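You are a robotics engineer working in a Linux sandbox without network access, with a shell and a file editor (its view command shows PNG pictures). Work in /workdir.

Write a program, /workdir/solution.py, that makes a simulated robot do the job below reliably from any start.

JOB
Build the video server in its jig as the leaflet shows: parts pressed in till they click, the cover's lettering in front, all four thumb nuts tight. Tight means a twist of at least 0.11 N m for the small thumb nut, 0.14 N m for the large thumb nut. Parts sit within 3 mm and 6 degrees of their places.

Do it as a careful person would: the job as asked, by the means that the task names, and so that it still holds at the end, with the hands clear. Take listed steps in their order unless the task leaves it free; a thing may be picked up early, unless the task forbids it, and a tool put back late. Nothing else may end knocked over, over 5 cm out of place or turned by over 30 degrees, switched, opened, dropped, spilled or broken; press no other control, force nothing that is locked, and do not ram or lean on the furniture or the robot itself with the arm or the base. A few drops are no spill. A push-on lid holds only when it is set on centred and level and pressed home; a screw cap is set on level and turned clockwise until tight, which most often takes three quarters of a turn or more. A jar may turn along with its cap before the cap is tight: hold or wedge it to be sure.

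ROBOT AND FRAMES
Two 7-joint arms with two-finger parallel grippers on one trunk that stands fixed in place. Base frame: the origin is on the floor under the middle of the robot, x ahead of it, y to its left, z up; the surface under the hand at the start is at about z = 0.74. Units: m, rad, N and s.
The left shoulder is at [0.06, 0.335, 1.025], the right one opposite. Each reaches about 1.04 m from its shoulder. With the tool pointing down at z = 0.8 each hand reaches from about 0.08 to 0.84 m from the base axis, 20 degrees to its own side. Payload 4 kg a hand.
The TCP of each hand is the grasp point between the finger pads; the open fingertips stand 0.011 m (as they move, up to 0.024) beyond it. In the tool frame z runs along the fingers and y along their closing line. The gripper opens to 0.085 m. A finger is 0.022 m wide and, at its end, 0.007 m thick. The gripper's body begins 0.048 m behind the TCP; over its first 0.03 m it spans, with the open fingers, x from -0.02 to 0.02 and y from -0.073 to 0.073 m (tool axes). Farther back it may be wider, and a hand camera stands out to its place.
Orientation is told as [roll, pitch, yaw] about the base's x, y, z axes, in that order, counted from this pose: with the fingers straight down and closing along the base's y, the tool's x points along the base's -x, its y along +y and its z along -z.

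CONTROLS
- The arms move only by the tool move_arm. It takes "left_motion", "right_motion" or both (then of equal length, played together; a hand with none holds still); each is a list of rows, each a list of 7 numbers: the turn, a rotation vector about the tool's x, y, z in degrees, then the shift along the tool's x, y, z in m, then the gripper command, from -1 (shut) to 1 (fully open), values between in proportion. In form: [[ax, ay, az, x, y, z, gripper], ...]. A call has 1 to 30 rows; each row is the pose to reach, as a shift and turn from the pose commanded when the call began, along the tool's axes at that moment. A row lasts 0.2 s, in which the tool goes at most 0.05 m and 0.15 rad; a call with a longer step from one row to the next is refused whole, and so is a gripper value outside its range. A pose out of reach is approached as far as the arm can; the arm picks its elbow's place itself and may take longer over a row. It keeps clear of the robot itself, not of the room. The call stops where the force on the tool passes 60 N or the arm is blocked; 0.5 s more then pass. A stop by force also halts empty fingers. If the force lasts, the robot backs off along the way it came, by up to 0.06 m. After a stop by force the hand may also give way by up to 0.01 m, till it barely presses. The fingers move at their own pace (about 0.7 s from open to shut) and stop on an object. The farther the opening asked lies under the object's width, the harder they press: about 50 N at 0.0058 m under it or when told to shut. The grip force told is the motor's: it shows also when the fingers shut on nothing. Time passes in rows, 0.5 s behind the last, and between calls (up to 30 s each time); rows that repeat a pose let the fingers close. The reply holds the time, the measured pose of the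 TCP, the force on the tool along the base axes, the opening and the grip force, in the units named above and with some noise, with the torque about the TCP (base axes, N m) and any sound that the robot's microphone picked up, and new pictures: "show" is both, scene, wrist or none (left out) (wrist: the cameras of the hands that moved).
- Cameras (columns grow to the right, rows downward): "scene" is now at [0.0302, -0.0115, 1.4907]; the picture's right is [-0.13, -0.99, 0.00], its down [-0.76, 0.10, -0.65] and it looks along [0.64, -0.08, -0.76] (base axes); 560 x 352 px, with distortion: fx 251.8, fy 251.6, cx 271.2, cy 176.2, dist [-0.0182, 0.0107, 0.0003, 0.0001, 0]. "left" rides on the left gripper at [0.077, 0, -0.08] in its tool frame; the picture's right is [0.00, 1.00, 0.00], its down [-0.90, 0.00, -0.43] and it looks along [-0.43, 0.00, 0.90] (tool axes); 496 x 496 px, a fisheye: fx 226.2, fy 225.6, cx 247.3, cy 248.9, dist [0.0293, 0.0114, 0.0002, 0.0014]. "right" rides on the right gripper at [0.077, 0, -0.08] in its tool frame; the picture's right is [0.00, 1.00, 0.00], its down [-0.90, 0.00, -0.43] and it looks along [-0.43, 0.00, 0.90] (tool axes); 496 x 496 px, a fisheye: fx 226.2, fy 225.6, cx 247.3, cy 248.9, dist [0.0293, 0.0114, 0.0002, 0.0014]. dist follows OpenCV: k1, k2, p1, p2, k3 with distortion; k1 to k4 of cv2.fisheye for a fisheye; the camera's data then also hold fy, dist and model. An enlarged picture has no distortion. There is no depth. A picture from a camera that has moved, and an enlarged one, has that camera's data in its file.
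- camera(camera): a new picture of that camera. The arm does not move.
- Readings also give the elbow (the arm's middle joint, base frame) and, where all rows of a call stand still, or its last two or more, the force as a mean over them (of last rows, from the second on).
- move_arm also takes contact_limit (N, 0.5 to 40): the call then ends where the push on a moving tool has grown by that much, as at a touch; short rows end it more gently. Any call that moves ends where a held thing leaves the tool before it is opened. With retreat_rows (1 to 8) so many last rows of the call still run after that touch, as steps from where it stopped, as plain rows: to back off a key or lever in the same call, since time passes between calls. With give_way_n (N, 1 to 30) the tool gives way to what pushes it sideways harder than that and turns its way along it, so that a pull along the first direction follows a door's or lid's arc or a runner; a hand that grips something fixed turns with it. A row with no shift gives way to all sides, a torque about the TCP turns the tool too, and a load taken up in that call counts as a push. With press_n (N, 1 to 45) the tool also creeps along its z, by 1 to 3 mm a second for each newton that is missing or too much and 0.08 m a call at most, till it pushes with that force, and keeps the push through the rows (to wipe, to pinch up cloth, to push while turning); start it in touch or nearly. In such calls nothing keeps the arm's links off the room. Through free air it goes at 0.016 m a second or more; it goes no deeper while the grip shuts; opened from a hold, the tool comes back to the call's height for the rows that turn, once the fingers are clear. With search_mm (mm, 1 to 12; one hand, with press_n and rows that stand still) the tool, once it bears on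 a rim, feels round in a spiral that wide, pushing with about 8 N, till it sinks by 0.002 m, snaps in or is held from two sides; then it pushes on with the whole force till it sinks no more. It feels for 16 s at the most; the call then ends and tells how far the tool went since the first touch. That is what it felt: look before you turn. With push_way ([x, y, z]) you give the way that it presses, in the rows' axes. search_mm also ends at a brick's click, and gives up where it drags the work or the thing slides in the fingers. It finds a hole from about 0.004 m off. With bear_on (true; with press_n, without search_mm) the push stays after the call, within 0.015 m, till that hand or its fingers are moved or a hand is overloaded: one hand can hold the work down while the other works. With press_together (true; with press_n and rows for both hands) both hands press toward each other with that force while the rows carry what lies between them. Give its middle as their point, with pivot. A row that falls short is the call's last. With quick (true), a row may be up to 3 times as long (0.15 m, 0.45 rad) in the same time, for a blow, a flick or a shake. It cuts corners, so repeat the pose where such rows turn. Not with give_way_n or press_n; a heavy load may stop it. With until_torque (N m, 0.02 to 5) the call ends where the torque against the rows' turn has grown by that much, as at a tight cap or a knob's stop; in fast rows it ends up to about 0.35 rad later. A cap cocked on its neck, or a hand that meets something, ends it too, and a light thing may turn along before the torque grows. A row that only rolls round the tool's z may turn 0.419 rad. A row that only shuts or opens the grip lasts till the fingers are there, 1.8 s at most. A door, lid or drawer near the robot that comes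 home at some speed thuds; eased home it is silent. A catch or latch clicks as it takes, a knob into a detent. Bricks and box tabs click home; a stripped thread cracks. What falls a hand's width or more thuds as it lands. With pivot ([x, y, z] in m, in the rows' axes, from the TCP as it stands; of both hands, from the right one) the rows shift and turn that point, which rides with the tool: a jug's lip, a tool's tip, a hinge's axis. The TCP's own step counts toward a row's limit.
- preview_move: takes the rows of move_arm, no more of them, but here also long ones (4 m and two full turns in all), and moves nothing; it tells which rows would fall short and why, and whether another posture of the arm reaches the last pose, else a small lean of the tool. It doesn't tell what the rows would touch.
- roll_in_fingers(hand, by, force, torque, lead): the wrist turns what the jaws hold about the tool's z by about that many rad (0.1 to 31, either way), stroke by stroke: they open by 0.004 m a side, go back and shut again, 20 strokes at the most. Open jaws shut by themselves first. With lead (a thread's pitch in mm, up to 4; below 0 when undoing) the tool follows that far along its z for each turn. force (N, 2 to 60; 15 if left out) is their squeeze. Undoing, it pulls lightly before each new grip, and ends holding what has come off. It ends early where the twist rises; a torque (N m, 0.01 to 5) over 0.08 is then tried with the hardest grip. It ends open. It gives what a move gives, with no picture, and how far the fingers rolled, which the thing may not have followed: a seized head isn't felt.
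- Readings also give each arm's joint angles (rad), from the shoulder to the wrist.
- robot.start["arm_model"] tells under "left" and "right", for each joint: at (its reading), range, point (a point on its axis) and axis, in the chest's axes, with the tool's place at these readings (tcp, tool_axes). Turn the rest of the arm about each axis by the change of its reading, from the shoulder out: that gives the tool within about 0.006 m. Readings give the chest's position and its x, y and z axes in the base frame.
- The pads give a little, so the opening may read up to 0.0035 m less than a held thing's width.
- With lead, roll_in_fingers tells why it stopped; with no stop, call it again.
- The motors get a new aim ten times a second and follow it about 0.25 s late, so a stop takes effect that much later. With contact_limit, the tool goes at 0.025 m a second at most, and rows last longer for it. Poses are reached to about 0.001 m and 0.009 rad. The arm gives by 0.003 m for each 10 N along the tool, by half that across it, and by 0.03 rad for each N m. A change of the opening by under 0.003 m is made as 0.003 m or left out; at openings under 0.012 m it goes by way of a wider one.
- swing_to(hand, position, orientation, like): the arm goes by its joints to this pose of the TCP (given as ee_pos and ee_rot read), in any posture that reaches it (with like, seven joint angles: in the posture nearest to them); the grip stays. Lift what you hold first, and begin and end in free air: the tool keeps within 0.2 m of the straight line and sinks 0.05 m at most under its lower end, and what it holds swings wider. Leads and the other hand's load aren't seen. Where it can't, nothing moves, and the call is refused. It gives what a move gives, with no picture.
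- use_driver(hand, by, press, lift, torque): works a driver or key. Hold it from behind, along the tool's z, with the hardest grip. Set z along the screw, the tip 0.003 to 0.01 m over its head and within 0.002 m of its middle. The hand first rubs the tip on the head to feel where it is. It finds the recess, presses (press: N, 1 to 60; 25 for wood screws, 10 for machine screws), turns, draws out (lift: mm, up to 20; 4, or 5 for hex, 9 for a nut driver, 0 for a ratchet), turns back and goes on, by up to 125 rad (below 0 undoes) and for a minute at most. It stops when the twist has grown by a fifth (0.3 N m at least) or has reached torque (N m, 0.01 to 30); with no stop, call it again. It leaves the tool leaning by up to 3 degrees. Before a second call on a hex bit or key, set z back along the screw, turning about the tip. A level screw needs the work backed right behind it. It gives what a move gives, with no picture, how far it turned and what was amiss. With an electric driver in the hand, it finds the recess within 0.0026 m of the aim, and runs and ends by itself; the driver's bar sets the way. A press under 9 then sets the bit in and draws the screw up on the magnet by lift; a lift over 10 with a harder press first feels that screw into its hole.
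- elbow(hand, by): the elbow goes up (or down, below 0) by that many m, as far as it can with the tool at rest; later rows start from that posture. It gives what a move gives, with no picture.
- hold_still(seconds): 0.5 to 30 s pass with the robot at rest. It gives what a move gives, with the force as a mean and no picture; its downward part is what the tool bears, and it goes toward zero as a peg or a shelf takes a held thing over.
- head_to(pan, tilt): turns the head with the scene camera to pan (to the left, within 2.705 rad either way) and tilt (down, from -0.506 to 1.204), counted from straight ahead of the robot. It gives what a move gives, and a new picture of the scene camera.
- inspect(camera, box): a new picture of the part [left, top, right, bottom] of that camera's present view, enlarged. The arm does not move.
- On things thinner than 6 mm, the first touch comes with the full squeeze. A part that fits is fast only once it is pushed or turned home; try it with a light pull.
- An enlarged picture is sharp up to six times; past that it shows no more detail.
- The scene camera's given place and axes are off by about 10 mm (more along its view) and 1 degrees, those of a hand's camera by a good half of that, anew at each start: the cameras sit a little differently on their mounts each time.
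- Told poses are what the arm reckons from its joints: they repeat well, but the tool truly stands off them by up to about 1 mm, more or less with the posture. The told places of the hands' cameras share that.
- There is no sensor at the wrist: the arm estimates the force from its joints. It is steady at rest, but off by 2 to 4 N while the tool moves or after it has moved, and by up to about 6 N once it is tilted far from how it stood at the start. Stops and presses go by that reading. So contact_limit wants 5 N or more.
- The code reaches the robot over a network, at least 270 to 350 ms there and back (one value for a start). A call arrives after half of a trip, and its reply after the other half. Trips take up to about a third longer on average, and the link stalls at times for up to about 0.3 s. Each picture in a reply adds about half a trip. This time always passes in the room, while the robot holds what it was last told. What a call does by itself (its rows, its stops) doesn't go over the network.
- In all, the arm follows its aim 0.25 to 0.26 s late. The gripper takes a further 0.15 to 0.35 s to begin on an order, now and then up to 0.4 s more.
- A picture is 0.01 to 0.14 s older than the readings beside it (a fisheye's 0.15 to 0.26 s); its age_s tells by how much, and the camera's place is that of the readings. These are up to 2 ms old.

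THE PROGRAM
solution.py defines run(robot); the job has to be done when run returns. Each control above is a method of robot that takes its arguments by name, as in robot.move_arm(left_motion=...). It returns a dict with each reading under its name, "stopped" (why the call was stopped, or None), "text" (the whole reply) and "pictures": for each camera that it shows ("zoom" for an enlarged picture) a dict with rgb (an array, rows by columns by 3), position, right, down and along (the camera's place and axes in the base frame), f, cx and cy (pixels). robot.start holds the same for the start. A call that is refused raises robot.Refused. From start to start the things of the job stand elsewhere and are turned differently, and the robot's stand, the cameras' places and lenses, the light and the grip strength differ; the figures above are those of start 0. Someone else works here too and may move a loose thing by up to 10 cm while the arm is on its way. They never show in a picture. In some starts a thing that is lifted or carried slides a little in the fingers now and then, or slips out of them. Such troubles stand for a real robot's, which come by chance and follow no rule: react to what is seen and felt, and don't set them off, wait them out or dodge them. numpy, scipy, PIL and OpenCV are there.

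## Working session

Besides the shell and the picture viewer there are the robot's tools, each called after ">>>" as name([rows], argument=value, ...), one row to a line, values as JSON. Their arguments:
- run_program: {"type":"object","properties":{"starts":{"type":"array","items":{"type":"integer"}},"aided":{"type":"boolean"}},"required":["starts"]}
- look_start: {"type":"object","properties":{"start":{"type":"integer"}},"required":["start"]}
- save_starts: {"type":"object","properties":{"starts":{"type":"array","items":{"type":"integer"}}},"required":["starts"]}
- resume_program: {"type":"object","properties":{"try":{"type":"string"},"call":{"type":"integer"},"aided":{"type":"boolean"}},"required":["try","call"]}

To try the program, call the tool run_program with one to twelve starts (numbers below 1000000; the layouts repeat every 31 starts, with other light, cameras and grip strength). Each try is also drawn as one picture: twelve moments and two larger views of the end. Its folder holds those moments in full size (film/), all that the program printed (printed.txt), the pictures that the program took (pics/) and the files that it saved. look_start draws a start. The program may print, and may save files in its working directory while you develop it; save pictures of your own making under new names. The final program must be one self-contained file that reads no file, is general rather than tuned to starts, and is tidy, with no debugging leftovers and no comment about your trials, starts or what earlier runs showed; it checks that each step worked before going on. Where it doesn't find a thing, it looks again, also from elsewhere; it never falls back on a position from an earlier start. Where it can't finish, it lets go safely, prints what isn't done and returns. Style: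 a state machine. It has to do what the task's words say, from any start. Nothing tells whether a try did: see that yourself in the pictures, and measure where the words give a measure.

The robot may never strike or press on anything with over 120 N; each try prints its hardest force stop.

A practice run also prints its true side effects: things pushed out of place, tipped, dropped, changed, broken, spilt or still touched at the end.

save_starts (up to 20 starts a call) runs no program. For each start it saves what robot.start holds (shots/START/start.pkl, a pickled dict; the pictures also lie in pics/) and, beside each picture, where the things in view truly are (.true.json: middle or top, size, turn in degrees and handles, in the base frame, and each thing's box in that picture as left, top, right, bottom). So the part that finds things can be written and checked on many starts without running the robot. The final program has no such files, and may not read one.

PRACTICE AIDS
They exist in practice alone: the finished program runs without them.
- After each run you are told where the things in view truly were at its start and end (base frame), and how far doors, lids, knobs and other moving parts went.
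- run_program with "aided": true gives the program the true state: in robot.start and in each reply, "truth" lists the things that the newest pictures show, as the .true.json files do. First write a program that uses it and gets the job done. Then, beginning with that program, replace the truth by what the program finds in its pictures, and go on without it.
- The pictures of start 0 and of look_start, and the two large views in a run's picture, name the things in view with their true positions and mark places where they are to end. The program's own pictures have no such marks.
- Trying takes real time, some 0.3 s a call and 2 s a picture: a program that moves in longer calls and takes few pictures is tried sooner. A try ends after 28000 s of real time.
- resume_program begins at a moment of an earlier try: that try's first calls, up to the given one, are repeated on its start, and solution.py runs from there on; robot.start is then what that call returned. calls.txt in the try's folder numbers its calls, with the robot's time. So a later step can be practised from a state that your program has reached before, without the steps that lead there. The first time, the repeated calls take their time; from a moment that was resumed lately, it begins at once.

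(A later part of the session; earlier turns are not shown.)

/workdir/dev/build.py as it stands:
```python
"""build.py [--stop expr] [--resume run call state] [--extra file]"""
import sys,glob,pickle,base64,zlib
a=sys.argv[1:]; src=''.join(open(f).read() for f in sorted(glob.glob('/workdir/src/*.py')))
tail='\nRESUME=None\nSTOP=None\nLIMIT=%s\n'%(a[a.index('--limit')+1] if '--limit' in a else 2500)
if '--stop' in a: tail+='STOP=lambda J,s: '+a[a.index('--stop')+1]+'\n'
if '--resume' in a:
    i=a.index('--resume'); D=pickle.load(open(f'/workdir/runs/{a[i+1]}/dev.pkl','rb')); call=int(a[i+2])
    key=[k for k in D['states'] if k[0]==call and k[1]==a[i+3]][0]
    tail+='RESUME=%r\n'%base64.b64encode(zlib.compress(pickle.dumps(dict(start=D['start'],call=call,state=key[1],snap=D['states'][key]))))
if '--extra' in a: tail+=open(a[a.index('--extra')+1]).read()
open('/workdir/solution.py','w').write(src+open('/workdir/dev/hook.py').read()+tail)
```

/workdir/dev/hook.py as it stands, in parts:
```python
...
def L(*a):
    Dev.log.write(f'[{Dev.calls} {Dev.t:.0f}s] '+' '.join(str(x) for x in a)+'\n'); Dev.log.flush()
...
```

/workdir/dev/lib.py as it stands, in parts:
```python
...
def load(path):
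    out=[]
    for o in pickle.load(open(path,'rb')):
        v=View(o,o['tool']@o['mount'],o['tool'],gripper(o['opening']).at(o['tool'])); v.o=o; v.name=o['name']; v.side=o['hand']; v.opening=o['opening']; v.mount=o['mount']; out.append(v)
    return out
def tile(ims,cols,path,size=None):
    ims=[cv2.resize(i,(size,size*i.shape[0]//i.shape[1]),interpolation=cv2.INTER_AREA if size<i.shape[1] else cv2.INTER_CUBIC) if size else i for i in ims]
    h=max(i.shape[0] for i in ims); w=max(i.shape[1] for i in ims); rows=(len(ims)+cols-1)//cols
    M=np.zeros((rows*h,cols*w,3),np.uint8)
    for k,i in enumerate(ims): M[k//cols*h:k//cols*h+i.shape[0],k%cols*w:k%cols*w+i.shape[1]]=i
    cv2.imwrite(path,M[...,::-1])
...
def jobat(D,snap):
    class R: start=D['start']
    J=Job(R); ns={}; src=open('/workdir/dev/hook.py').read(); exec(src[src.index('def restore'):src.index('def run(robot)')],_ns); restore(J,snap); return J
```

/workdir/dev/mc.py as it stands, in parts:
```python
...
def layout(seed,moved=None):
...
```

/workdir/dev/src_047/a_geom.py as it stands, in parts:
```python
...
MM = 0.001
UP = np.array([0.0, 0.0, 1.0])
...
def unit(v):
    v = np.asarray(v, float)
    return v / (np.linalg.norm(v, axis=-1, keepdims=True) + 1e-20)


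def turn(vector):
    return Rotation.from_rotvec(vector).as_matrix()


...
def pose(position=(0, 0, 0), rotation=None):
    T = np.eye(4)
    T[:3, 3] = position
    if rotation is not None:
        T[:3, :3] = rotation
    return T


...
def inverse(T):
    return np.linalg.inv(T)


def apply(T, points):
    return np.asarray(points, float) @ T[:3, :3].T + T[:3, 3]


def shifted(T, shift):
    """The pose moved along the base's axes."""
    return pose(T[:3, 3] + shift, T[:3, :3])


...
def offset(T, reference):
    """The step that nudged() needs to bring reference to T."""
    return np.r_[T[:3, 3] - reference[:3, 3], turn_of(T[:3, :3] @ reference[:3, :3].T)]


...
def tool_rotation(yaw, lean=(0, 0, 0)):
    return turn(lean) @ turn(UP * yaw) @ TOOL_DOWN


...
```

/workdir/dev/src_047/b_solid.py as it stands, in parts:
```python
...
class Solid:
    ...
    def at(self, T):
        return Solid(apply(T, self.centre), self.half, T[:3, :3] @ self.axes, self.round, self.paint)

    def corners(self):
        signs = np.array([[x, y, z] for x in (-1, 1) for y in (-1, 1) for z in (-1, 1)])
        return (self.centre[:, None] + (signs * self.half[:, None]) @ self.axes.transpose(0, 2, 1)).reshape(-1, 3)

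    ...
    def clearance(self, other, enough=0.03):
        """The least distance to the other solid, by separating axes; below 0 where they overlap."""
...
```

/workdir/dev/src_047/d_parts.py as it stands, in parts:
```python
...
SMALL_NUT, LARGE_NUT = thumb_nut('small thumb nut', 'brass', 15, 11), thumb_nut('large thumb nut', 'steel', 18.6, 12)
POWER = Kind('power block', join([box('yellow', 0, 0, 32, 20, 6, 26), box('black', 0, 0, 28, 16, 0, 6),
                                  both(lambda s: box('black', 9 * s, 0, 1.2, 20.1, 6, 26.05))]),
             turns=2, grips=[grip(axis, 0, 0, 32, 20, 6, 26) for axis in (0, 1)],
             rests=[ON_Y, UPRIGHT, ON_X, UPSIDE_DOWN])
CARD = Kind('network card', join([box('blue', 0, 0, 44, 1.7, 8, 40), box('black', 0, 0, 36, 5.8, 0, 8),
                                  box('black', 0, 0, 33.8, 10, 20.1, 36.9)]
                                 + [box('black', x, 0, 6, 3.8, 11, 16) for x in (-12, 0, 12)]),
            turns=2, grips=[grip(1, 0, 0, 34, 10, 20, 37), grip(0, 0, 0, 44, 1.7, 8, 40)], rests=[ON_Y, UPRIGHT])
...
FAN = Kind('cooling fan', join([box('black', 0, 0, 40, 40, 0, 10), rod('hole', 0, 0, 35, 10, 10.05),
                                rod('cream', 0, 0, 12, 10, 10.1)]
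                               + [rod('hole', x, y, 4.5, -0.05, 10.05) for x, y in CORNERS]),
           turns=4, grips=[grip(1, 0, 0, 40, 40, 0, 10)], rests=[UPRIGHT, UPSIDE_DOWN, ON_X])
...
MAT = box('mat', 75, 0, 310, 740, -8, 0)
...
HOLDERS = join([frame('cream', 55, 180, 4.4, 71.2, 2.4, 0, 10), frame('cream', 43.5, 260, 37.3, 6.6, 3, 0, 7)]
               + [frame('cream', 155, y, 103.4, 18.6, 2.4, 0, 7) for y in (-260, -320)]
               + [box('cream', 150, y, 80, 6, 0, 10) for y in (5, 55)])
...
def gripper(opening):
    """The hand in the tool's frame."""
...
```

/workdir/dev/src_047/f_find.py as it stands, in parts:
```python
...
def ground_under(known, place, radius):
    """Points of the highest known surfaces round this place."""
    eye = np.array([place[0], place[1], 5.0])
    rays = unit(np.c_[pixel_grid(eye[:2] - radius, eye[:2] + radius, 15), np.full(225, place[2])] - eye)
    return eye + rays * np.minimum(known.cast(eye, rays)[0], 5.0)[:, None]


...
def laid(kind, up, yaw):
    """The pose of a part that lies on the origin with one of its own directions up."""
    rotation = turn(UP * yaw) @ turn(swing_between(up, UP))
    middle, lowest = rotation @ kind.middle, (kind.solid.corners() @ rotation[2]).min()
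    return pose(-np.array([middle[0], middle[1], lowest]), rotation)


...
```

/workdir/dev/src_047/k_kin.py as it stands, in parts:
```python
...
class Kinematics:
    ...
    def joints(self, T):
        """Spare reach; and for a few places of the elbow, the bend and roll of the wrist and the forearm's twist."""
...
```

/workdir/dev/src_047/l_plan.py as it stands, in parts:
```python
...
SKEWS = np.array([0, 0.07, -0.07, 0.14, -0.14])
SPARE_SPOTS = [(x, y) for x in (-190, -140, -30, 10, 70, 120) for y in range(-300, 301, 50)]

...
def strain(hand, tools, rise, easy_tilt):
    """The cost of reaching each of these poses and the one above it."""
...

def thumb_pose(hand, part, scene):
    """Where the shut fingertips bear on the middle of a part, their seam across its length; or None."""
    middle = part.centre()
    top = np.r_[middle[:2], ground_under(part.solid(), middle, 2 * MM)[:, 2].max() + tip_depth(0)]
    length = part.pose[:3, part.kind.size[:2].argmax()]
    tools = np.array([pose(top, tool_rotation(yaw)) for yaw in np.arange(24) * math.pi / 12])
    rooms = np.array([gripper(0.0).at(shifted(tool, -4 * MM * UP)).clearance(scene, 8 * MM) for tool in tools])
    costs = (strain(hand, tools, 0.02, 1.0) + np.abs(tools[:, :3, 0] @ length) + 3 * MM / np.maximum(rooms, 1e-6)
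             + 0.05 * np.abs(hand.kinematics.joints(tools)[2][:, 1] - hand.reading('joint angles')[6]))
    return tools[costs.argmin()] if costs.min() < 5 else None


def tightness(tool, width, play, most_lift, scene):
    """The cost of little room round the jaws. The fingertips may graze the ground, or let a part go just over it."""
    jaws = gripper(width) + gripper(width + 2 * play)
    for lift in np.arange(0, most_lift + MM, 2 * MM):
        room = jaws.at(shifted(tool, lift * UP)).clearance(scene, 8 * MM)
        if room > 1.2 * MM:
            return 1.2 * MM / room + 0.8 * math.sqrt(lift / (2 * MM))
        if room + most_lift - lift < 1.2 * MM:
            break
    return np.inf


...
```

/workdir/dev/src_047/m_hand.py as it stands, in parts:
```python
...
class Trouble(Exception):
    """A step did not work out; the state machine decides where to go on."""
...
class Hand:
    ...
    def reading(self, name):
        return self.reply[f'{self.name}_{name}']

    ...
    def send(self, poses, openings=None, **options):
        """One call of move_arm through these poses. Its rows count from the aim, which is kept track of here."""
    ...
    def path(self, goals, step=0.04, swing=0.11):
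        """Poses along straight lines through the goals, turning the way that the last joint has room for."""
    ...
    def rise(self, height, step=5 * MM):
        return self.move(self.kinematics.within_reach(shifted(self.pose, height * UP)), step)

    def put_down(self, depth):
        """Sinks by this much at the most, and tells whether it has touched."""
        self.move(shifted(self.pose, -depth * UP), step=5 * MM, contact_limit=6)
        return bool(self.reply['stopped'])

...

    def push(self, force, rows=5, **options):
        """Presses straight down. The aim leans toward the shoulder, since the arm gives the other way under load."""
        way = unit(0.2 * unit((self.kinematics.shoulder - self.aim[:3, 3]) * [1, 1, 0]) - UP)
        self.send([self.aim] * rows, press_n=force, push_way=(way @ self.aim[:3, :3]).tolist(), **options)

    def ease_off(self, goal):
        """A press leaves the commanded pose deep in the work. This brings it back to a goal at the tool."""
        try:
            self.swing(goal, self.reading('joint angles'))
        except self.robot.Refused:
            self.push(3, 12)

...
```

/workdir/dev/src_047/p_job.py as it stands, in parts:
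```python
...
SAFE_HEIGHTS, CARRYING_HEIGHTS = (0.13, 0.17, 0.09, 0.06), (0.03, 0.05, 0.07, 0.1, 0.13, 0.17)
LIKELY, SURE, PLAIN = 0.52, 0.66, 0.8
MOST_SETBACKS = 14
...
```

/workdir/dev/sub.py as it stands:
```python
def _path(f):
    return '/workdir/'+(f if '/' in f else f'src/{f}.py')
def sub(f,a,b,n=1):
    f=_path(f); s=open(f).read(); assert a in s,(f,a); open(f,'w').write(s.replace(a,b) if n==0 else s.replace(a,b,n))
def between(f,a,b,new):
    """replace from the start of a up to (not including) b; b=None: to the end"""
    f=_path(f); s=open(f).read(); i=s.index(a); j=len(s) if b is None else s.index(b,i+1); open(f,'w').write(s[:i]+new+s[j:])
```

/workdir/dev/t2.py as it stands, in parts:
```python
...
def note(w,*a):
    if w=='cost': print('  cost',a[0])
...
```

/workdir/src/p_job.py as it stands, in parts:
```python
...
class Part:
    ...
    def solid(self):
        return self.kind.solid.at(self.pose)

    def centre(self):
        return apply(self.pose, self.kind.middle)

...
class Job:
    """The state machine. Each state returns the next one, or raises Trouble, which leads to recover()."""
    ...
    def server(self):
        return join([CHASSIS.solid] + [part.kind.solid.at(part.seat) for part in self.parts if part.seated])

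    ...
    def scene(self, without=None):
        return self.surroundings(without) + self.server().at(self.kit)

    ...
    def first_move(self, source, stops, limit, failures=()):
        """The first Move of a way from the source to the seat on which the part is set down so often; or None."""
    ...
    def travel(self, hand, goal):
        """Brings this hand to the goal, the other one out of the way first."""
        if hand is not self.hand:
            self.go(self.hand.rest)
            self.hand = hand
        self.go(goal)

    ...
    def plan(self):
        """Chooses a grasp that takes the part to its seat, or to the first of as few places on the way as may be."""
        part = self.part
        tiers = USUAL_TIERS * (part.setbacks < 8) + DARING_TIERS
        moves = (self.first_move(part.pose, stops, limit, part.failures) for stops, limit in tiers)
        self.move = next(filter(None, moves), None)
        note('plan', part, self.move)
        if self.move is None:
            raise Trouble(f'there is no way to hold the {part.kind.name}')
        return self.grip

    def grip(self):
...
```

```bash
cd /workdir; export OMP_NUM_THREADS=1 OPENBLAS_NUM_THREADS=1; cat > dev/mcdrop.py <<'E'
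"""mcdrop.py count seed: plan feasibility for dropped parts"""
import sys
argv=sys.argv; sys.argv=sys.argv[:1]
exec(open('/workdir/dev/mc.py').read())
def dropped(seed):
    J,sh=layout(seed); rng=np.random.default_rng(seed+7)
    idx=[0,1,2,3,4,5,6,7,8,9,10,12,13][seed%13]
    for p in J.parts[:idx]: p.seated=True; p.pose=J.kit@p.seat
    p=J.part=J.parts[idx]; scene=J.scene(p); a,b=p.centre(),apply(J.kit@p.seat,p.kind.middle)
    for _ in range(500):
        place=a+(b-a)*rng.uniform(0.1,1)+rng.normal(0,0.035,3); place[2]=J.kit[2,3]
        ups=np.r_[p.kind.rests,-p.kind.rests[p.kind.rests[:,2]==0]]
        heights=np.array([np.abs(u)@p.kind.size for u in ups]); w=(heights.min()/heights)**3
        T=pose(place)@laid(p.kind,ups[rng.choice(len(ups),p=w/w.sum())],rng.uniform(0,6.28))
        for dz in np.arange(-8,16,0.5):
            U=shifted(T,dz*MM*UP)
            if p.kind.solid.at(shifted(U,0.1*MM*UP)).clearance(scene)>0: break
        else: continue
        g=ground_under(scene,apply(U,p.kind.middle),0.25*p.kind.size.min()+0.002)[:,2].max()
        if p.kind.solid.at(U).corners()[:,2].min()-g>4*MM: continue
        if rng.random()<0.5:
            an=rng.uniform(0,6.28); d=np.array([np.cos(an),np.sin(an),0])*MM
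            for k in range(40):
                if p.kind.solid.at(shifted(U,d+0.1*MM*UP)).clearance(scene)<=0: break
                U=shifted(U,d)
        p.pose=U; return J
def attempt(J):
    for stops,limit in ((0,6),(0,12),(1,12),(2,12),(3,12)):
        m=J.first_move(J.part.pose,stops,limit)
        if m: return f'ok {stops} c{m.cost:.1f}'
    return 'NONE'
def one(seed):
    J=dropped(seed); p=J.part; t0=time.process_time(); r=attempt(J)
    near=sorted([(p.solid().clearance(q.solid(),0.2),i) for i,q in enumerate(J.parts) if q is not p and not q.seated])
    txt=f'{seed} {p.kind.name} {r} at {np.round(apply(inverse(J.kit),p.solid().corners().mean(0))*1000)} up {np.round(p.pose[2,:3])} server {p.solid().clearance(J.server().at(J.kit),0.2)*1000:.0f}'
    if r=='NONE':
        txt+=' near '+str([(J.parts[i].kind.name,round(c*1000)) for c,i in near[:2]])
        for c,i in near: J.parts[i].pose=None
        txt+=' without loose: '+attempt(J)
    return txt+f' t {time.process_time()-t0:.0f}'
if __name__=='__main__' and len(argv)>2:
  with mp.Pool(2) as P:
    for r in P.imap_unordered(one,range(int(argv[2]),int(argv[2])+int(argv[1]))): print(r,flush=True)
E
(timeout 1500 python dev/mcdrop.py 130 0 > dev/drop1.txt 2>&1 &) ; sleep 560; wc -l dev/drop1.txt; grep -c NONE dev/drop1.txt; grep NONE dev/drop1.txt | cut -c1-220
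```

```text
62 dev/drop1.txt
5
5 memory module NONE at [ 60. 152.  12.] up [1. 0. 0.] server 22 near [('server cover', 5), ('heat sink', 200)] without loose: ok 1 c5.7 t 17
2 small thumb nut NONE at [-17.  71.  17.] up [ 0.  0. -1.] server 0 near [('memory module', 94), ('server cover', 122)] without loose: ok 3 c5.4 t 191
11 large thumb nut NONE at [ 72. -53.   8.] up [ 0.  0. -1.] server -0 near [('large thumb nut', 116)] without loose: NONE t 159
42 power block NONE at [ 68. 266.  17.] up [ 0. -1.  0.] server 137 near [('server cover', 16), ('memory module', 38)] without loose: ok 0 c4.7 t 18
43 network card NONE at [ 61. 263.  12.] up [0. 1. 0.] server 129 near [('server cover', 17), ('memory module', 32)] without loose: ok 1 c4.0 t 16
```

```bash
cd /workdir; sleep 500; wc -l dev/drop1.txt; grep NONE dev/drop1.txt | cut -c1-220; grep -v NONE dev/drop1.txt | awk '{for(i=1;i<=NF;i++) if($i=="ok"){print $(i+1), (substr($(i+2),2)+0>7.5?"daring":"usual")}}' | sort | uniq -c
```

```text
130 dev/drop1.txt
5 memory module NONE at [ 60. 152.  12.] up [1. 0. 0.] server 22 near [('server cover', 5), ('heat sink', 200)] without loose: ok 1 c5.7 t 17
2 small thumb nut NONE at [-17.  71.  17.] up [ 0.  0. -1.] server 0 near [('memory module', 94), ('server cover', 122)] without loose: ok 3 c5.4 t 191
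11 large thumb nut NONE at [ 72. -53.   8.] up [ 0.  0. -1.] server -0 near [('large thumb nut', 116)] without loose: NONE t 159
42 power block NONE at [ 68. 266.  17.] up [ 0. -1.  0.] server 137 near [('server cover', 16), ('memory module', 38)] without loose: ok 0 c4.7 t 18
43 network card NONE at [ 61. 263.  12.] up [0. 1. 0.] server 129 near [('server cover', 17), ('memory module', 32)] without loose: ok 1 c4.0 t 16
63 large thumb nut NONE at [  51. -127.   10.] up [-1.  0.  0.] server 1 near [('large thumb nut', 80)] without loose: NONE t 139
      1 0 daring
     41 0 usual
      5 1 daring
     46 1 usual
      8 2 daring
     20 2 usual
      3 3 usual
```

```bash
cd /workdir; export OMP_NUM_THREADS=1 OPENBLAS_NUM_THREADS=1; cat > dev/p.py <<'E'
exec(open('/workdir/dev/sub.py').read())
between('l_plan','def thumb_pose','def tightness','''def fingertips_on(part, rotation):
    """The pose of the tool, turned like this, at which the shut fingertips bear on the middle of a part."""
    middle, tips = part.centre(), gripper(0.0).corners() @ rotation.T
    top = np.r_[middle[:2], ground_under(part.solid(), middle, 2 * MM)[:, 2].max()]
    return pose(top - tips[tips[:, 2] < tips[:, 2].min() + 0.5 * MM].mean(0), rotation)


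def thumb_pose(hand, part, scene):
    """From where to press a part straight down, with the seam of the fingertips across its length; or None."""
    length = part.pose[:3, part.kind.size[:2].argmax()]
    tools = np.array([fingertips_on(part, tool_rotation(yaw)) for yaw in np.arange(24) * math.pi / 12])
    rooms = np.array([gripper(0.0).at(shifted(tool, -4 * MM * UP)).clearance(scene, 8 * MM) for tool in tools])
    costs = (strain(hand, tools, 0.02, 1.0) + np.abs(tools[:, :3, 0] @ length) + 3 * MM / np.maximum(rooms, 1e-6)
             + 0.05 * np.abs(hand.kinematics.joints(tools)[2][:, 1] - hand.reading('joint angles')[6]))
    return tools[costs.argmin()] if costs.min() < 5 else None


def plan_drag(hands, part, scene):
    """A hand, its pose on top of the part, and the shift that draws the part to the most open ground; or None."""
    def room(shift, lift):
        return part.kind.solid.at(shifted(part.pose, shift + lift * UP)).clearance(scene, lift) / lift

    drags = []
    for yaw in np.arange(24) * math.pi / 12:
        for length in np.arange(1, 15) * 5 * MM:
            shift = turn(UP * yaw)[:, 0] * length
            if room(shift, MM + 0.12 * length) < 0:
                break
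            drags.append((sum(room(shift, lift * MM) for lift in (8, 20, 45, 70)) - 3 * length, yaw, shift))
    for _, yaw, shift in sorted(drags, key=lambda drag: -drag[0]):
        tools = np.array([fingertips_on(part, tool_rotation(yaw + k * math.pi / 2, lean * unit(np.cross(UP, shift))))
                          for k in range(4) for lean in (0.0, 0.25, 0.5)])
        ends = np.array([shifted(tool, shift) for tool in tools])
        costs = np.array([strain(hand, tools, 0.02, 0.6) + strain(hand, ends, 0.02, 0.6) for hand in hands])
        for index, tool in enumerate(tools):
            if any(gripper(0.0).at(shifted(tool, s * shift)).clearance(scene) < 2 * MM for s in np.linspace(0, 1, 6)):
                costs[:, index] = np.inf
        if costs.min() < np.inf:
            side, index = np.unravel_index(costs.argmin(), costs.shape)
            return hands[side], tools[index], shift
    return None


''')
sub('m_hand','''    def push(self, force, rows=5, **options):
        """Presses straight down. The aim leans toward the shoulder, since the arm gives the other way under load."""''','''    def push(self, force, rows=5, path=(), **options):
        """Presses straight down, at rest and then along the path.

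        The aim leans toward the shoulder, since the arm gives the other way under load."""''')
sub('m_hand',"self.send([self.aim] * rows, press_n=force,","self.send([self.aim] * rows + list(path), press_n=force,")
sub('m_hand',"press_n=force, push_way=(way @ self.aim[:3, :3]).tolist(), **options)","press_n=force, push_way=way.tolist(), **options)")
sub('m_hand',"[1, 1, 0]) - UP)\n","[1, 1, 0]) - UP) @ self.aim[:3, :3]\n")
sub('p_job','''        if self.move is None:
            raise Trouble(f'there is no way to hold the {part.kind.name}')
        return self.grip
''','''        return self.drag if self.move is None else self.grip

    def drag(self):
        """Draws a part that cannot be taken where it lies onto open ground, under the shut fingertips."""
        part = self.part
        way = plan_drag(self.hands, part, self.scene(part))
        if way is None:
            raise Trouble(f'there is no way to hold the {part.kind.name}')
        hand, touch, shift = way
        note('drag', part, hand.name, touch, shift * 1000)
        hand.asked = 0.0
        self.travel(hand, shifted(touch, 14 * MM * UP))
        if not hand.put_down(22 * MM):
            raise Trouble(f'the fingers missed the {part.kind.name}')
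        hand.push(8, path=hand.path([shifted(hand.aim, shift)], 4 * MM))
        note('dragged', offset(hand.pose, touch) * 1000, hand.force)
        hand.ease_off(hand.pose)
        part.pose = shifted(part.pose, (hand.pose - touch)[:3, 3] * [1, 1, 0])
        part.setbacks += 1
        hand.rise(25 * MM)
        return self.locate
''')
E
python dev/p.py; cat > dev/t.py <<'E'
import sys
sys.argv=sys.argv[:1]
exec(open('/workdir/dev/mcdrop.py').read())
def two(seed):
    if seed<0:
        D2=pickle.load(open('/workdir/runs/047_start99/dev.pkl','rb')); J=jobat(D2,D2['states'][616,'plan']); J.grasps=G
    else: J=dropped(seed)
    p=J.part; out=f'{seed} {p.kind.name}'
    for k in range(2):
        t0=time.process_time(); w=plan_drag(J.hands,p,J.scene(p))
        if not w: return out+' no drag'
        out+=f' | {w[0].name} tilt {np.degrees(np.arccos(-w[1][2,2])):.0f} shift {np.round(w[2]*1000)} t{time.process_time()-t0:.0f} '
        p.pose=shifted(p.pose,w[2]); r=attempt(J); out+=r
        if r!='NONE': break
    return out
with mp.Pool(2) as P:
    for r in P.imap_unordered(two,[-1,5,42,43,11,63,2]): print(r,flush=True)
E
timeout 570 python dev/t.py
```

```text
-1 small disk no drag
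42 power block | left tilt 0 shift [-55.   0.   0.] t0 ok 0 c4.7
43 network card | left tilt 0 shift [-53.  14.   0.] t0 ok 1 c4.0
5 memory module | left tilt 0 shift [-61.  35.   0.] t0 ok 1 c5.8
11 large thumb nut no drag
63 large thumb nut | right tilt 29 shift [ -0. -55.   0.] t0 NONE | right tilt 0 shift [24. -6.  0.] t0 ok 2 c1.5
2 small thumb nut | right tilt 0 shift [-49.  49.   0.] t0 ok 2 c4.2
```

```bash
cd /workdir; export OMP_NUM_THREADS=1 OPENBLAS_NUM_THREADS=1; cat > dev/x.py <<'E'
import sys
sys.argv=sys.argv[:1]
exec(open('/workdir/dev/mcdrop.py').read())
D2=pickle.load(open('/workdir/runs/047_start99/dev.pkl','rb')); J=jobat(D2,D2['states'][616,'plan']); p=J.part; sc=J.scene(p)
print(apply(inverse(J.kit),p.solid()[:1].corners())*1000)
for lift in (0,1,2,3,4): print(lift,[round(p.kind.solid.at(shifted(p.pose,lift*MM*UP)).clearance(s)*1000,1) for s in (HOLDERS.at(J.kit),MAT.at(J.kit),J.parts[11].solid())])
for yaw in np.arange(12)*math.pi/6:
    d=turn(UP*yaw)[:,0]; print(round(np.degrees(yaw)),[round(p.kind.solid.at(shifted(p.pose,d*l*MM+(1+.12*l)*MM*UP)).clearance(sc)*1000,1) for l in (5,10,20,40,60)])
E
python dev/x.py
```

```text
[[112.4518 128.6095  -1.8001]
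 [ 92.4898  62.3632   8.8274]
 [112.3565 131.0134  13.0057]
 [ 92.3945  64.7671  23.6332]
 [208.2973 100.5581   3.3715]
 [188.3354  34.3117  13.999 ]
 [208.202  102.962   18.1773]
 [188.24    36.7157  28.8048]]
0 [np.float64(-0.4), np.float64(-1.8), np.float64(3.9)]
1 [np.float64(0.6), np.float64(-0.8), np.float64(3.9)]
2 [np.float64(1.6), np.float64(0.2), np.float64(3.9)]
3 [np.float64(2.6), np.float64(1.2), np.float64(3.9)]
4 [np.float64(3.6), np.float64(2.2), np.float64(4.0)]
0 [np.float64(-0.2), np.float64(0.4), np.float64(1.6), np.float64(2.9), np.float64(-11.4)]
30 [np.float64(-0.2), np.float64(-1.3), np.float64(-6.5), np.float64(-17.0), np.float64(-26.1)]
60 [np.float64(-0.5), np.float64(-4.8), np.float64(-13.6), np.float64(-24.7), np.float64(-29.8)]
90 [np.float64(-1.1), np.float64(-6.1), np.float64(-16.0), np.float64(-25.5), np.float64(-31.0)]
120 [np.float64(-0.3), np.float64(-4.6), np.float64(-13.1), np.float64(-24.5), np.float64(-29.5)]
150 [np.float64(-0.2), np.float64(-0.8), np.float64(-5.1), np.float64(-9.8), np.float64(-14.5)]
180 [np.float64(-0.2), np.float64(0.4), np.float64(1.6), np.float64(2.6), np.float64(-12.2)]
210 [np.float64(-0.2), np.float64(0.4), np.float64(1.4), np.float64(2.3), np.float64(-9.4)]
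240 [np.float64(-0.2), np.float64(0.4), np.float64(0.2), np.float64(-0.2), np.float64(-0.5)]
270 [np.float64(-0.2), np.float64(0.2), np.float64(-0.3), np.float64(-1.1), np.float64(-2.0)]
300 [np.float64(-0.2), np.float64(0.4), np.float64(0.2), np.float64(-0.3), np.float64(-0.7)]
330 [np.float64(-0.2), np.float64(0.4), np.float64(1.3), np.float64(2.1), np.float64(-4.8)]
```

```bash
cd /workdir; export OMP_NUM_THREADS=1 OPENBLAS_NUM_THREADS=1; cat > dev/p.py <<'E'
exec(open('/workdir/dev/sub.py').read())
between('l_plan','def plan_drag','def tightness','''def plan_drag(hands, part, scene):
    """A hand, its pose on top of the part, and the shift that draws the part to the most open ground; or None."""
    def room(shift):
        return part.kind.solid.at(shifted(part.pose, shift)).clearance(scene, 0.07)

    drags, play = [], 1.5 * MM - min(0.0, room(0.0))
    for yaw in np.arange(24) * math.pi / 12:
        for length in np.arange(1, 15) * 5 * MM:
            shift = turn(UP * yaw)[:, 0] * length
            if room(shift + (play + 0.12 * length) * UP) < 0:
                break
            openness = sum(room(shift + lift * UP) / lift for lift in np.array([8, 20, 45, 70]) * MM)
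            drags.append((openness - 3 * length, yaw, shift))
    for _, yaw, shift in sorted(drags, key=lambda drag: -drag[0]):
        way = unit(shift)
        tools = [shifted(fingertips_on(part, tool_rotation(yaw + quarter, lean * np.cross(UP, way))), ahead * way)
                 for quarter in np.arange(4) * math.pi / 2 for lean, ahead in LEANS_AND_LEADS]
        tools = np.array([T for T in tools if all(gripper(0.0).at(shifted(T, share * shift)).clearance(scene) > 2 * MM
                                                  for share in np.linspace(0, 1, 6))])
        if len(tools):
            ends = np.array([shifted(T, shift) for T in tools])
            costs = np.array([strain(hand, tools, 0.02, 0.6) + strain(hand, ends, 0.02, 0.6) for hand in hands])
            if costs.min() < np.inf:
                side, index = np.unravel_index(costs.argmin(), costs.shape)
                return hands[side], tools[index], shift
    return None


''')
sub('l_plan','SPARE_SPOTS =','LEANS_AND_LEADS = ((0, 0), (0, 9 * MM), (0.25, 0), (0.5, 0))\nSPARE_SPOTS =')
E
python dev/p.py; sed -i 's/\[-1,5,42,43,11,63,2\]/[-1,11,63]/' dev/t.py; timeout 570 python dev/t.py
```

```text
-1 small disk | right tilt 14 shift [ -9. -34.   0.] t0 ok 1 c5.4
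11 large thumb nut no drag
63 large thumb nut | right tilt nan shift [ 17. -63.   0.] t0 NONE | right tilt 0 shift [10.  0.  0.] t0 ok 2 c1.5/workdir/dev/t.py:12: RuntimeWarning: invalid value encountered in arccos
  out+=f' | {w[0].name} tilt {np.degrees(np.arccos(-w[1][2,2])):.0f} shift {np.round(w[2]*1000)} t{time.process_time()-t0:.0f} '
```

```bash
cd /workdir; python dev/build.py --resume 047_start99 616 plan --stop "J.part.kind is COVER" --limit 2400
```

```text
(no output)
```

>>> resume_program(try="047_start99", call=616, aided=true)

```text
start 99: the program ran to its end; ended at 2368 s after 153 calls; force stops 0; side effects: none; picture: runs/048_start99/film.png
truly, at the start (base frame, m): main board middle [0.73, -0.04, 0.766], turned -90.0 degrees; server cover middle [0.74, 0.165, 0.804], turned -90.0 degrees; small thumb nut middle [0.575, 0.094, 0.753], turned 48.0 degrees; small thumb nut middle [0.58, 0.13, 0.753], turned -90.0 degrees; heat sink middle [0.703, -0.137, 0.76], turned -5.0 degrees; memory module middle [0.635, 0.11, 0.763], turned -90.0 degrees; network card middle [0.602, 0.276, 0.753], turned 29.0 degrees; power block middle [0.569, 0.178, 0.758], turned 127.0 degrees; cooling fan middle [0.548, -0.352, 0.753], turned 41.0 degrees; disk cage middle [0.743, -0.266, 0.763], turned -71.0 degrees; small disk middle [0.735, -0.33, 0.783], turned -90.0 degrees; small disk middle [0.735, -0.39, 0.783], turned -90.0 degrees; large thumb nut middle [0.6, -0.225, 0.754], turned -90.0 degrees; large thumb nut middle [0.6, -0.275, 0.754], turned -90.0 degrees; server chassis middle [0.58, -0.07, 0.797], turned -90.0 degrees; server kit board middle [0.655, -0.07, 0.749], turned -90.0 degrees
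truly, at the end (base frame, m): main board middle [0.58, -0.036, 0.766], turned -90.0 degrees; server cover middle [0.74, 0.173, 0.804], turned -92.0 degrees; small thumb nut middle [0.548, 0.0, 0.765], turned 32.0 degrees; small thumb nut middle [0.612, -0.076, 0.765], turned -108.0 degrees; heat sink middle [0.576, -0.036, 0.774], turned -90.0 degrees; memory module middle [0.538, -0.05, 0.775], turned 90.0 degrees; network card middle [0.572, -0.079, 0.78], turned 89.0 degrees; power block middle [0.588, 0.005, 0.773], turned 90.0 degrees; cooling fan middle [0.576, -0.036, 0.787], turned 0.0 degrees; disk cage middle [0.58, -0.132, 0.767], turned -90.0 degrees; small disk middle [0.729, 0.017, 0.761], turned -90.0 degrees; small disk middle [0.58, -0.147, 0.791], turned -90.0 degrees; large thumb nut middle [0.6, -0.225, 0.754], turned -90.0 degrees; large thumb nut middle [0.6, -0.275, 0.754], turned -90.0 degrees
Not done: small disk, server cover, large thumb nut, large thumb nut
seated 10 calls 769 pics 26 cpu 443
```

```bash
cd /workdir; N=50 dev/lr 048_start99 616 900
```

```text
[617 0s] # plan small disk NONE
[617 0s] # drag small disk right [729.92  12.95 793.82  23.07 175.26  22.02] [ -9.06 -33.81   0.  ]
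[620 1674s]     move_arm {'contact_limit': 6} stopped in row 5 (right hand): CONTACT 
[621 1678s] # dragged [ -8.32 -30.15   2.48  13.97  -5.82  -1.19] [0.5 3.8 6.3]
[629 1695s] # recognise small disk 1.03/0.77 1.03/0.77 0.77/0.47 err [-1.34 -0.83 -0.06] tilt 81/82
[629 1695s] # plan small disk NONE
[629 1695s] # drag small disk right [ 729.66    7.76  794.39 -151.35    0.     -0.  ] [ -0. -35.   0.]
[631 1733s]     move_arm {'contact_limit': 6} stopped in row 5 (right hand): CONTACT 
[632 1736s] # dragged [ -0.86 -28.66   0.61  15.    -5.     0.44] [-1.2  5.5  8.1]
[640 1752s] # recognise small disk 1.09/0.77 0.60/0.46 0.18/0.26 err [-1.22 -1.17 -0.63] tilt 81/82
[640 1752s] # plan small disk NONE
[640 1752s] # drag small disk right [ 729.78    7.42  793.85 -151.35    0.     -0.  ] [ -0. -35.   0.]
[642 1789s]     move_arm {'contact_limit': 6} stopped in row 5 (right hand): CONTACT 
[643 1793s] # dragged [ -1.08 -27.12   1.05  22.    -3.98   1.64] [-2.1  5.7 10.2]
[651 1808s] # recognise small disk 1.08/0.78 0.51/0.39 0.07/0.16 err [-1.11 -1.22 -0.45] tilt 81/82
[651 1808s] # plan small disk NONE
[651 1808s] # drag small disk right [ 729.89    7.36  794.03 -151.35    0.     -0.  ] [ -0. -35.   0.]
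[653 1844s]     move_arm {'contact_limit': 6} stopped in row 5 (right hand): CONTACT 
[654 1848s] # dragged [ -0.59 -28.36   1.07  14.99  -7.01  -1.54] [1.1 4.4 7.9]
[662 1863s] # recognise small disk 1.08/0.79 0.60/0.46 0.03/0.15 err [-1.28 -0.8  -0.39] tilt 82/82
[662 1863s] # plan small disk NONE
[662 1863s] # drag small disk right [ 729.72    7.78  794.06 -151.35    0.     -0.  ] [ -0. -35.   0.]
[664 1900s]     move_arm {'contact_limit': 6} stopped in row 5 (right hand): CONTACT 
[665 1903s] # dragged [ -0.72 -27.48   0.94  18.    -2.    -0.39] [-0.2  5.2  8.7]
[673 1918s] # recognise small disk 1.08/0.77 0.62/0.46 0.01/0.15 err [-0.78 -1.69 -0.48] tilt 81/82
[673 1918s] # plan small disk NONE
[673 1918s] # drag small disk right [729.43  13.1  794.58  23.07 175.26  22.02] [ -9.06 -33.81   0.  ]
[676 1959s]     move_arm {'contact_limit': 6} stopped in row 5 (right hand): CONTACT 
[677 1963s] # dragged [ -8.93 -28.4    1.72  15.46  -4.13   1.8 ] [2.  3.8 6.7]
[685 1978s] # recognise small disk 1.05/0.79 1.05/0.79 0.75/0.47 err [-0.64 -1.14 -0.27] tilt 81/82
[685 1978s] # plan small disk NONE
[685 1978s] # drag small disk right [ 729.36    7.44  794.19 -151.35    0.     -0.  ] [ -0. -35.   0.]
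[687 2016s]     move_arm {'contact_limit': 6} stopped in row 5 (right hand): CONTACT 
[688 2020s] # dragged [ -0.76 -28.54   0.91  17.01  -6.97   3.65] [0.5 6.3 8.7]
[696 2034s] # recognise small disk 1.08/0.78 0.48/0.39 0.06/0.16 err [-0.72 -0.92 -0.75] tilt 81/82
[696 2034s] # plan small disk NONE
[696 2034s] # drag small disk right [729.5   13.87 794.31  23.07 175.26  22.02] [ -9.06 -33.81   0.  ]
[699 2065s]     move_arm {'contact_limit': 6} stopped in row 5 (right hand): CONTACT 
[700 2068s] # dragged [ -9.2  -27.27   1.99  15.11  -9.25  -3.16] [2.6 5.6 8.8]
[708 2085s] # recognise small disk 1.04/0.79 1.04/0.79 0.76/0.47 err [-1.03 -0.48 -0.5 ] tilt 81/82
[708 2085s] # plan small disk NONE
[708 2085s] # drag small disk right [ 728.97    9.1   793.95 -151.35    0.     -0.  ] [ -0. -35.   0.]
[710 2121s]     move_arm {'contact_limit': 6} stopped in row 5 (right hand): CONTACT 
[711 2124s] # dragged [ -0.27 -28.5    1.05  10.99  -5.02  -3.57] [0.5 4.5 7.5]
[719 2139s] # recognise small disk 1.10/0.78 0.47/0.38 0.23/0.26 err [-0.97 -0.93 -0.43] tilt 81/82
[719 2139s] # plan small disk NONE
[719 2139s] # drag small disk right [ 729.03    8.65  794.04 -151.35    0.     -0.  ] [ -0. -35.   0.]
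[721 2166s]     move_arm {'contact_limit': 6} stopped in row 5 (right hand): CONTACT 
[722 2170s] # dragged [ -0.73 -27.55   1.06  18.    -4.99   1.64] [-1.3  4.7  9. ]
[730 2185s] # recognise small disk 1.09/0.80 0.60/0.47 0.07/0.16 err [-1.21 -0.67 -0.42] tilt 82/82
```

```bash
cd /workdir; export OMP_NUM_THREADS=1 OPENBLAS_NUM_THREADS=1; cat > dev/x.py <<'E'

_plan=Job.plan
done=[0]
def plan(self):
    if done[0]>0: L('# after drag',self.part.kind.name,self.part.centre())
    order=[p for p in self.parts if p.kind in (SMALL_NUT,LARGE_NUT,POWER,CARD,FAN)]
    if done[0]>0 and done[0]%2==1:
        done[0]+=1
        if done[0]//2>=len(order): return None
        self.part=order[done[0]//2]; return self.locate
    done[0]+=1; L('# before drag',self.part.kind.name,self.part.centre())
    return self.drag
Job.plan=plan
E
python - <<'E'
import pickle
D=pickle.load(open('/workdir/runs/047_start110/dev.pkl','rb'))
print([k for k in D['states'] if k[1]=='plan'][:3])
E
cat > dev/t.py <<'E'
exec(open('/workdir/dev/lib.py').read())
import json
ims=[]
for s in sorted(glob.glob('/workdir/shots/*/start.pkl'),key=lambda f:int(f.split('/')[-2]))[:20]:
    S=pickle.load(open(s,'rb')); d=S['pictures']['scene']
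    xs=np.arange(1.0,0.0,-0.005); ys=np.arange(0.8,-0.9,-0.005); Y,X=np.meshgrid(ys,xs)
    P=np.stack([X,Y,np.full_like(X,0.74)],-1)-d['position']; z=P@d['along']
    u=(d['cx']+d['f']*(P@d['right'])/z).astype(np.float32); v=(d['cy']+d['f']*(P@d['down'])/z).astype(np.float32)
    im=cv2.remap(np.ascontiguousarray(d['rgb']),u,v,cv2.INTER_LINEAR)
    for x in (0.34,0.215): im[int((1-x)/0.005),::4]=(255,0,0)
    ims.append(im)
tile(ims,5,'v/t.png')
E
python dev/t.py
```

```text
[(100, 'plan'), (123, 'plan'), (178, 'plan')]
```

View /workdir/v/t.png

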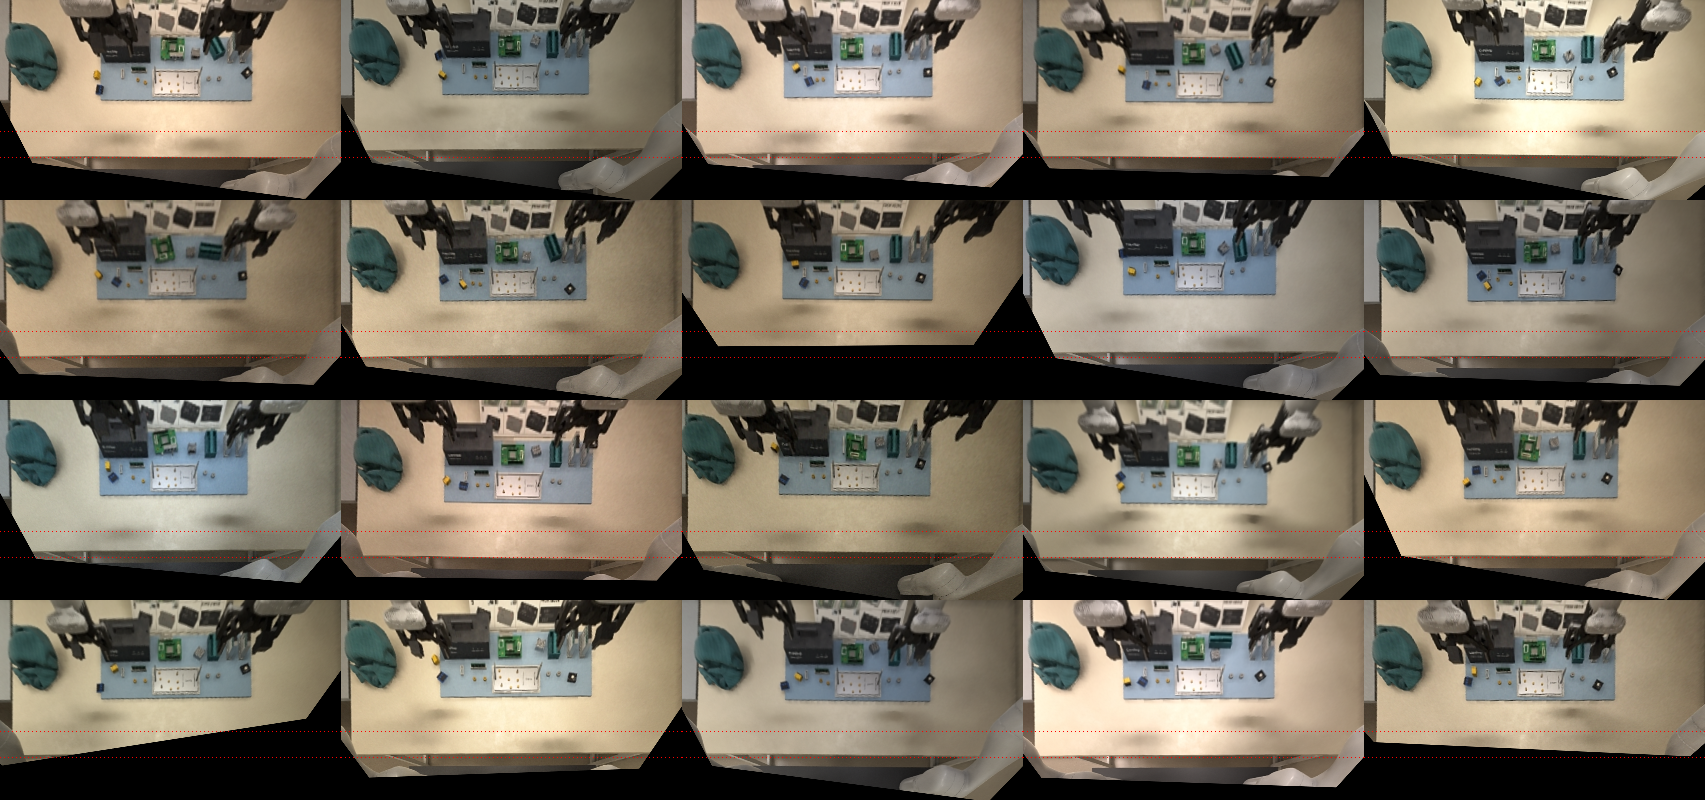

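```bash
cd /workdir; rm -rf dev/src_drag; cp -r src dev/src_drag; cp dev/src_047/*.py src/; sed -i 's/^LIKELY, SURE, PLAIN = 0.52, 0.66, 0.8$/LIKELY, SURE, PLAIN = 0.52, 0.66, 0.9/' src/p_job.py; diff -r src dev/src_047; python dev/final.py; python -m py_compile solution.py && echo compiled
```

```text
diff -r src/p_job.py dev/src_047/p_job.py
12c12
< LIKELY, SURE, PLAIN = 0.52, 0.66, 0.9
---
> LIKELY, SURE, PLAIN = 0.52, 0.66, 0.8
2069 lines
compiled
```

>>> run_program(starts=[124], aided=false)

```text
start 124: the program ran to its end; ended at 1931 s after 690 calls; force stops 0; side effects: none; picture: runs/049_start124/film.png
truly, at the start (base frame, m): main board middle [0.742, -0.051, 0.766], turned 89.0 degrees; server cover middle [0.74, 0.165, 0.804], turned -90.0 degrees; small thumb nut middle [0.58, 0.08, 0.753], turned -90.0 degrees; small thumb nut middle [0.593, 0.116, 0.753], turned -134.0 degrees; heat sink middle [0.715, -0.16, 0.76], turned -90.0 degrees; memory module middle [0.635, 0.11, 0.763], turned -90.0 degrees; network card middle [0.546, 0.303, 0.752], turned 108.0 degrees; power block middle [0.616, 0.316, 0.752], turned 84.0 degrees; cooling fan middle [0.63, -0.411, 0.753], turned -49.0 degrees; disk cage middle [0.751, -0.252, 0.763], turned 117.0 degrees; small disk middle [0.735, -0.33, 0.783], turned -90.0 degrees; small disk middle [0.735, -0.39, 0.783], turned -90.0 degrees; large thumb nut middle [0.6, -0.225, 0.754], turned -90.0 degrees; large thumb nut middle [0.6, -0.275, 0.754], turned -90.0 degrees; server chassis middle [0.58, -0.07, 0.797], turned -90.0 degrees; server kit board middle [0.655, -0.07, 0.749], turned -90.0 degrees
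truly, at the end (base frame, m): main board middle [0.58, -0.035, 0.766], turned -90.0 degrees; server cover middle [0.58, -0.07, 0.808], turned -90.0 degrees; small thumb nut middle [0.612, -0.075, 0.765], turned -137.0 degrees; small thumb nut middle [0.548, 0.001, 0.765], turned -163.0 degrees; heat sink middle [0.576, -0.035, 0.774], turned -90.0 degrees; memory module middle [0.538, -0.049, 0.775], turned -90.0 degrees; network card middle [0.571, -0.078, 0.78], turned 90.0 degrees; power block middle [0.588, 0.006, 0.773], turned -90.0 degrees; cooling fan middle [0.576, -0.035, 0.787], turned -1.0 degrees; disk cage middle [0.58, -0.131, 0.767], turned 89.0 degrees; small disk middle [0.58, -0.116, 0.791], turned -90.0 degrees; small disk middle [0.58, -0.146, 0.791], turned -90.0 degrees; large thumb nut middle [0.58, 0.031, 0.843], turned -123.0 degrees; large thumb nut middle [0.58, -0.169, 0.843], turned -110.0 degrees
Trouble: the hand did not get through: stopped in row 4 (right hand): the held thing left the tool; the commanded pose is now the measured one
Trouble: the large thumb nut has moved
Trouble: the large thumb nut is not where it was
The server is built.
```

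```bash
cd /workdir; cp solution.py dev/solution_049.py; rm -rf dev/src_049; cp -r src dev/src_049; cp dev/src_drag/*.py src/; cat dev/x.py | head -3; python dev/build.py --resume 047_start110 123 plan --limit 900 --extra dev/x.py
```

```text
_plan=Job.plan
done=[0]
```

>>> resume_program(try="047_start110", call=123, aided=true)

```text
start 110: the program ran to its end; ended at 657 s after 119 calls; force stops 0; side effects: none; picture: runs/050_start110/film.png
truly, at the start (base frame, m): main board middle [0.73, -0.04, 0.766], turned -90.0 degrees; server cover middle [0.74, 0.165, 0.804], turned -90.0 degrees; small thumb nut middle [0.58, 0.08, 0.753], turned -90.0 degrees; small thumb nut middle [0.593, 0.116, 0.753], turned 34.0 degrees; heat sink middle [0.758, -0.15, 0.76], turned -147.0 degrees; memory module middle [0.635, 0.11, 0.763], turned -90.0 degrees; network card middle [0.566, 0.299, 0.753], turned 53.0 degrees; power block middle [0.608, 0.227, 0.758], turned -31.0 degrees; cooling fan middle [0.608, -0.431, 0.753], turned -40.0 degrees; disk cage middle [0.73, -0.25, 0.763], turned -90.0 degrees; small disk middle [0.735, -0.33, 0.783], turned -90.0 degrees; small disk middle [0.735, -0.39, 0.783], turned -90.0 degrees; large thumb nut middle [0.6, -0.225, 0.754], turned -90.0 degrees; large thumb nut middle [0.6, -0.275, 0.754], turned -90.0 degrees; server chassis middle [0.58, -0.07, 0.797], turned -90.0 degrees; server kit board middle [0.655, -0.07, 0.749], turned -90.0 degrees
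truly, at the end (base frame, m): main board middle [0.58, -0.034, 0.766], turned -90.0 degrees; server cover middle [0.74, 0.165, 0.804], turned -90.0 degrees; small thumb nut middle [0.571, 0.09, 0.755], turned -135.0 degrees; small thumb nut middle [0.586, 0.126, 0.755], turned 45.0 degrees; heat sink middle [0.758, -0.15, 0.76], turned -147.0 degrees; memory module middle [0.635, 0.11, 0.763], turned -90.0 degrees; network card middle [0.566, 0.303, 0.752], turned 90.0 degrees; power block middle [0.599, 0.232, 0.758], turned -21.0 degrees; cooling fan middle [0.593, -0.463, 0.76], turned 6.0 degrees; disk cage middle [0.73, -0.25, 0.763], turned -90.0 degrees; small disk middle [0.735, -0.33, 0.783], turned -90.0 degrees; small disk middle [0.735, -0.39, 0.783], turned -90.0 degrees; large thumb nut middle [0.583, -0.235, 0.754], turned -96.0 degrees; large thumb nut middle [0.606, -0.283, 0.754], turned -90.0 degrees; server kit board middle [0.655, -0.07, 0.749], turned -90.0 degrees; server chassis middle [0.58, -0.07, 0.797], turned -90.0 degrees
seated 1 calls 242 pics 26 cpu 33
```

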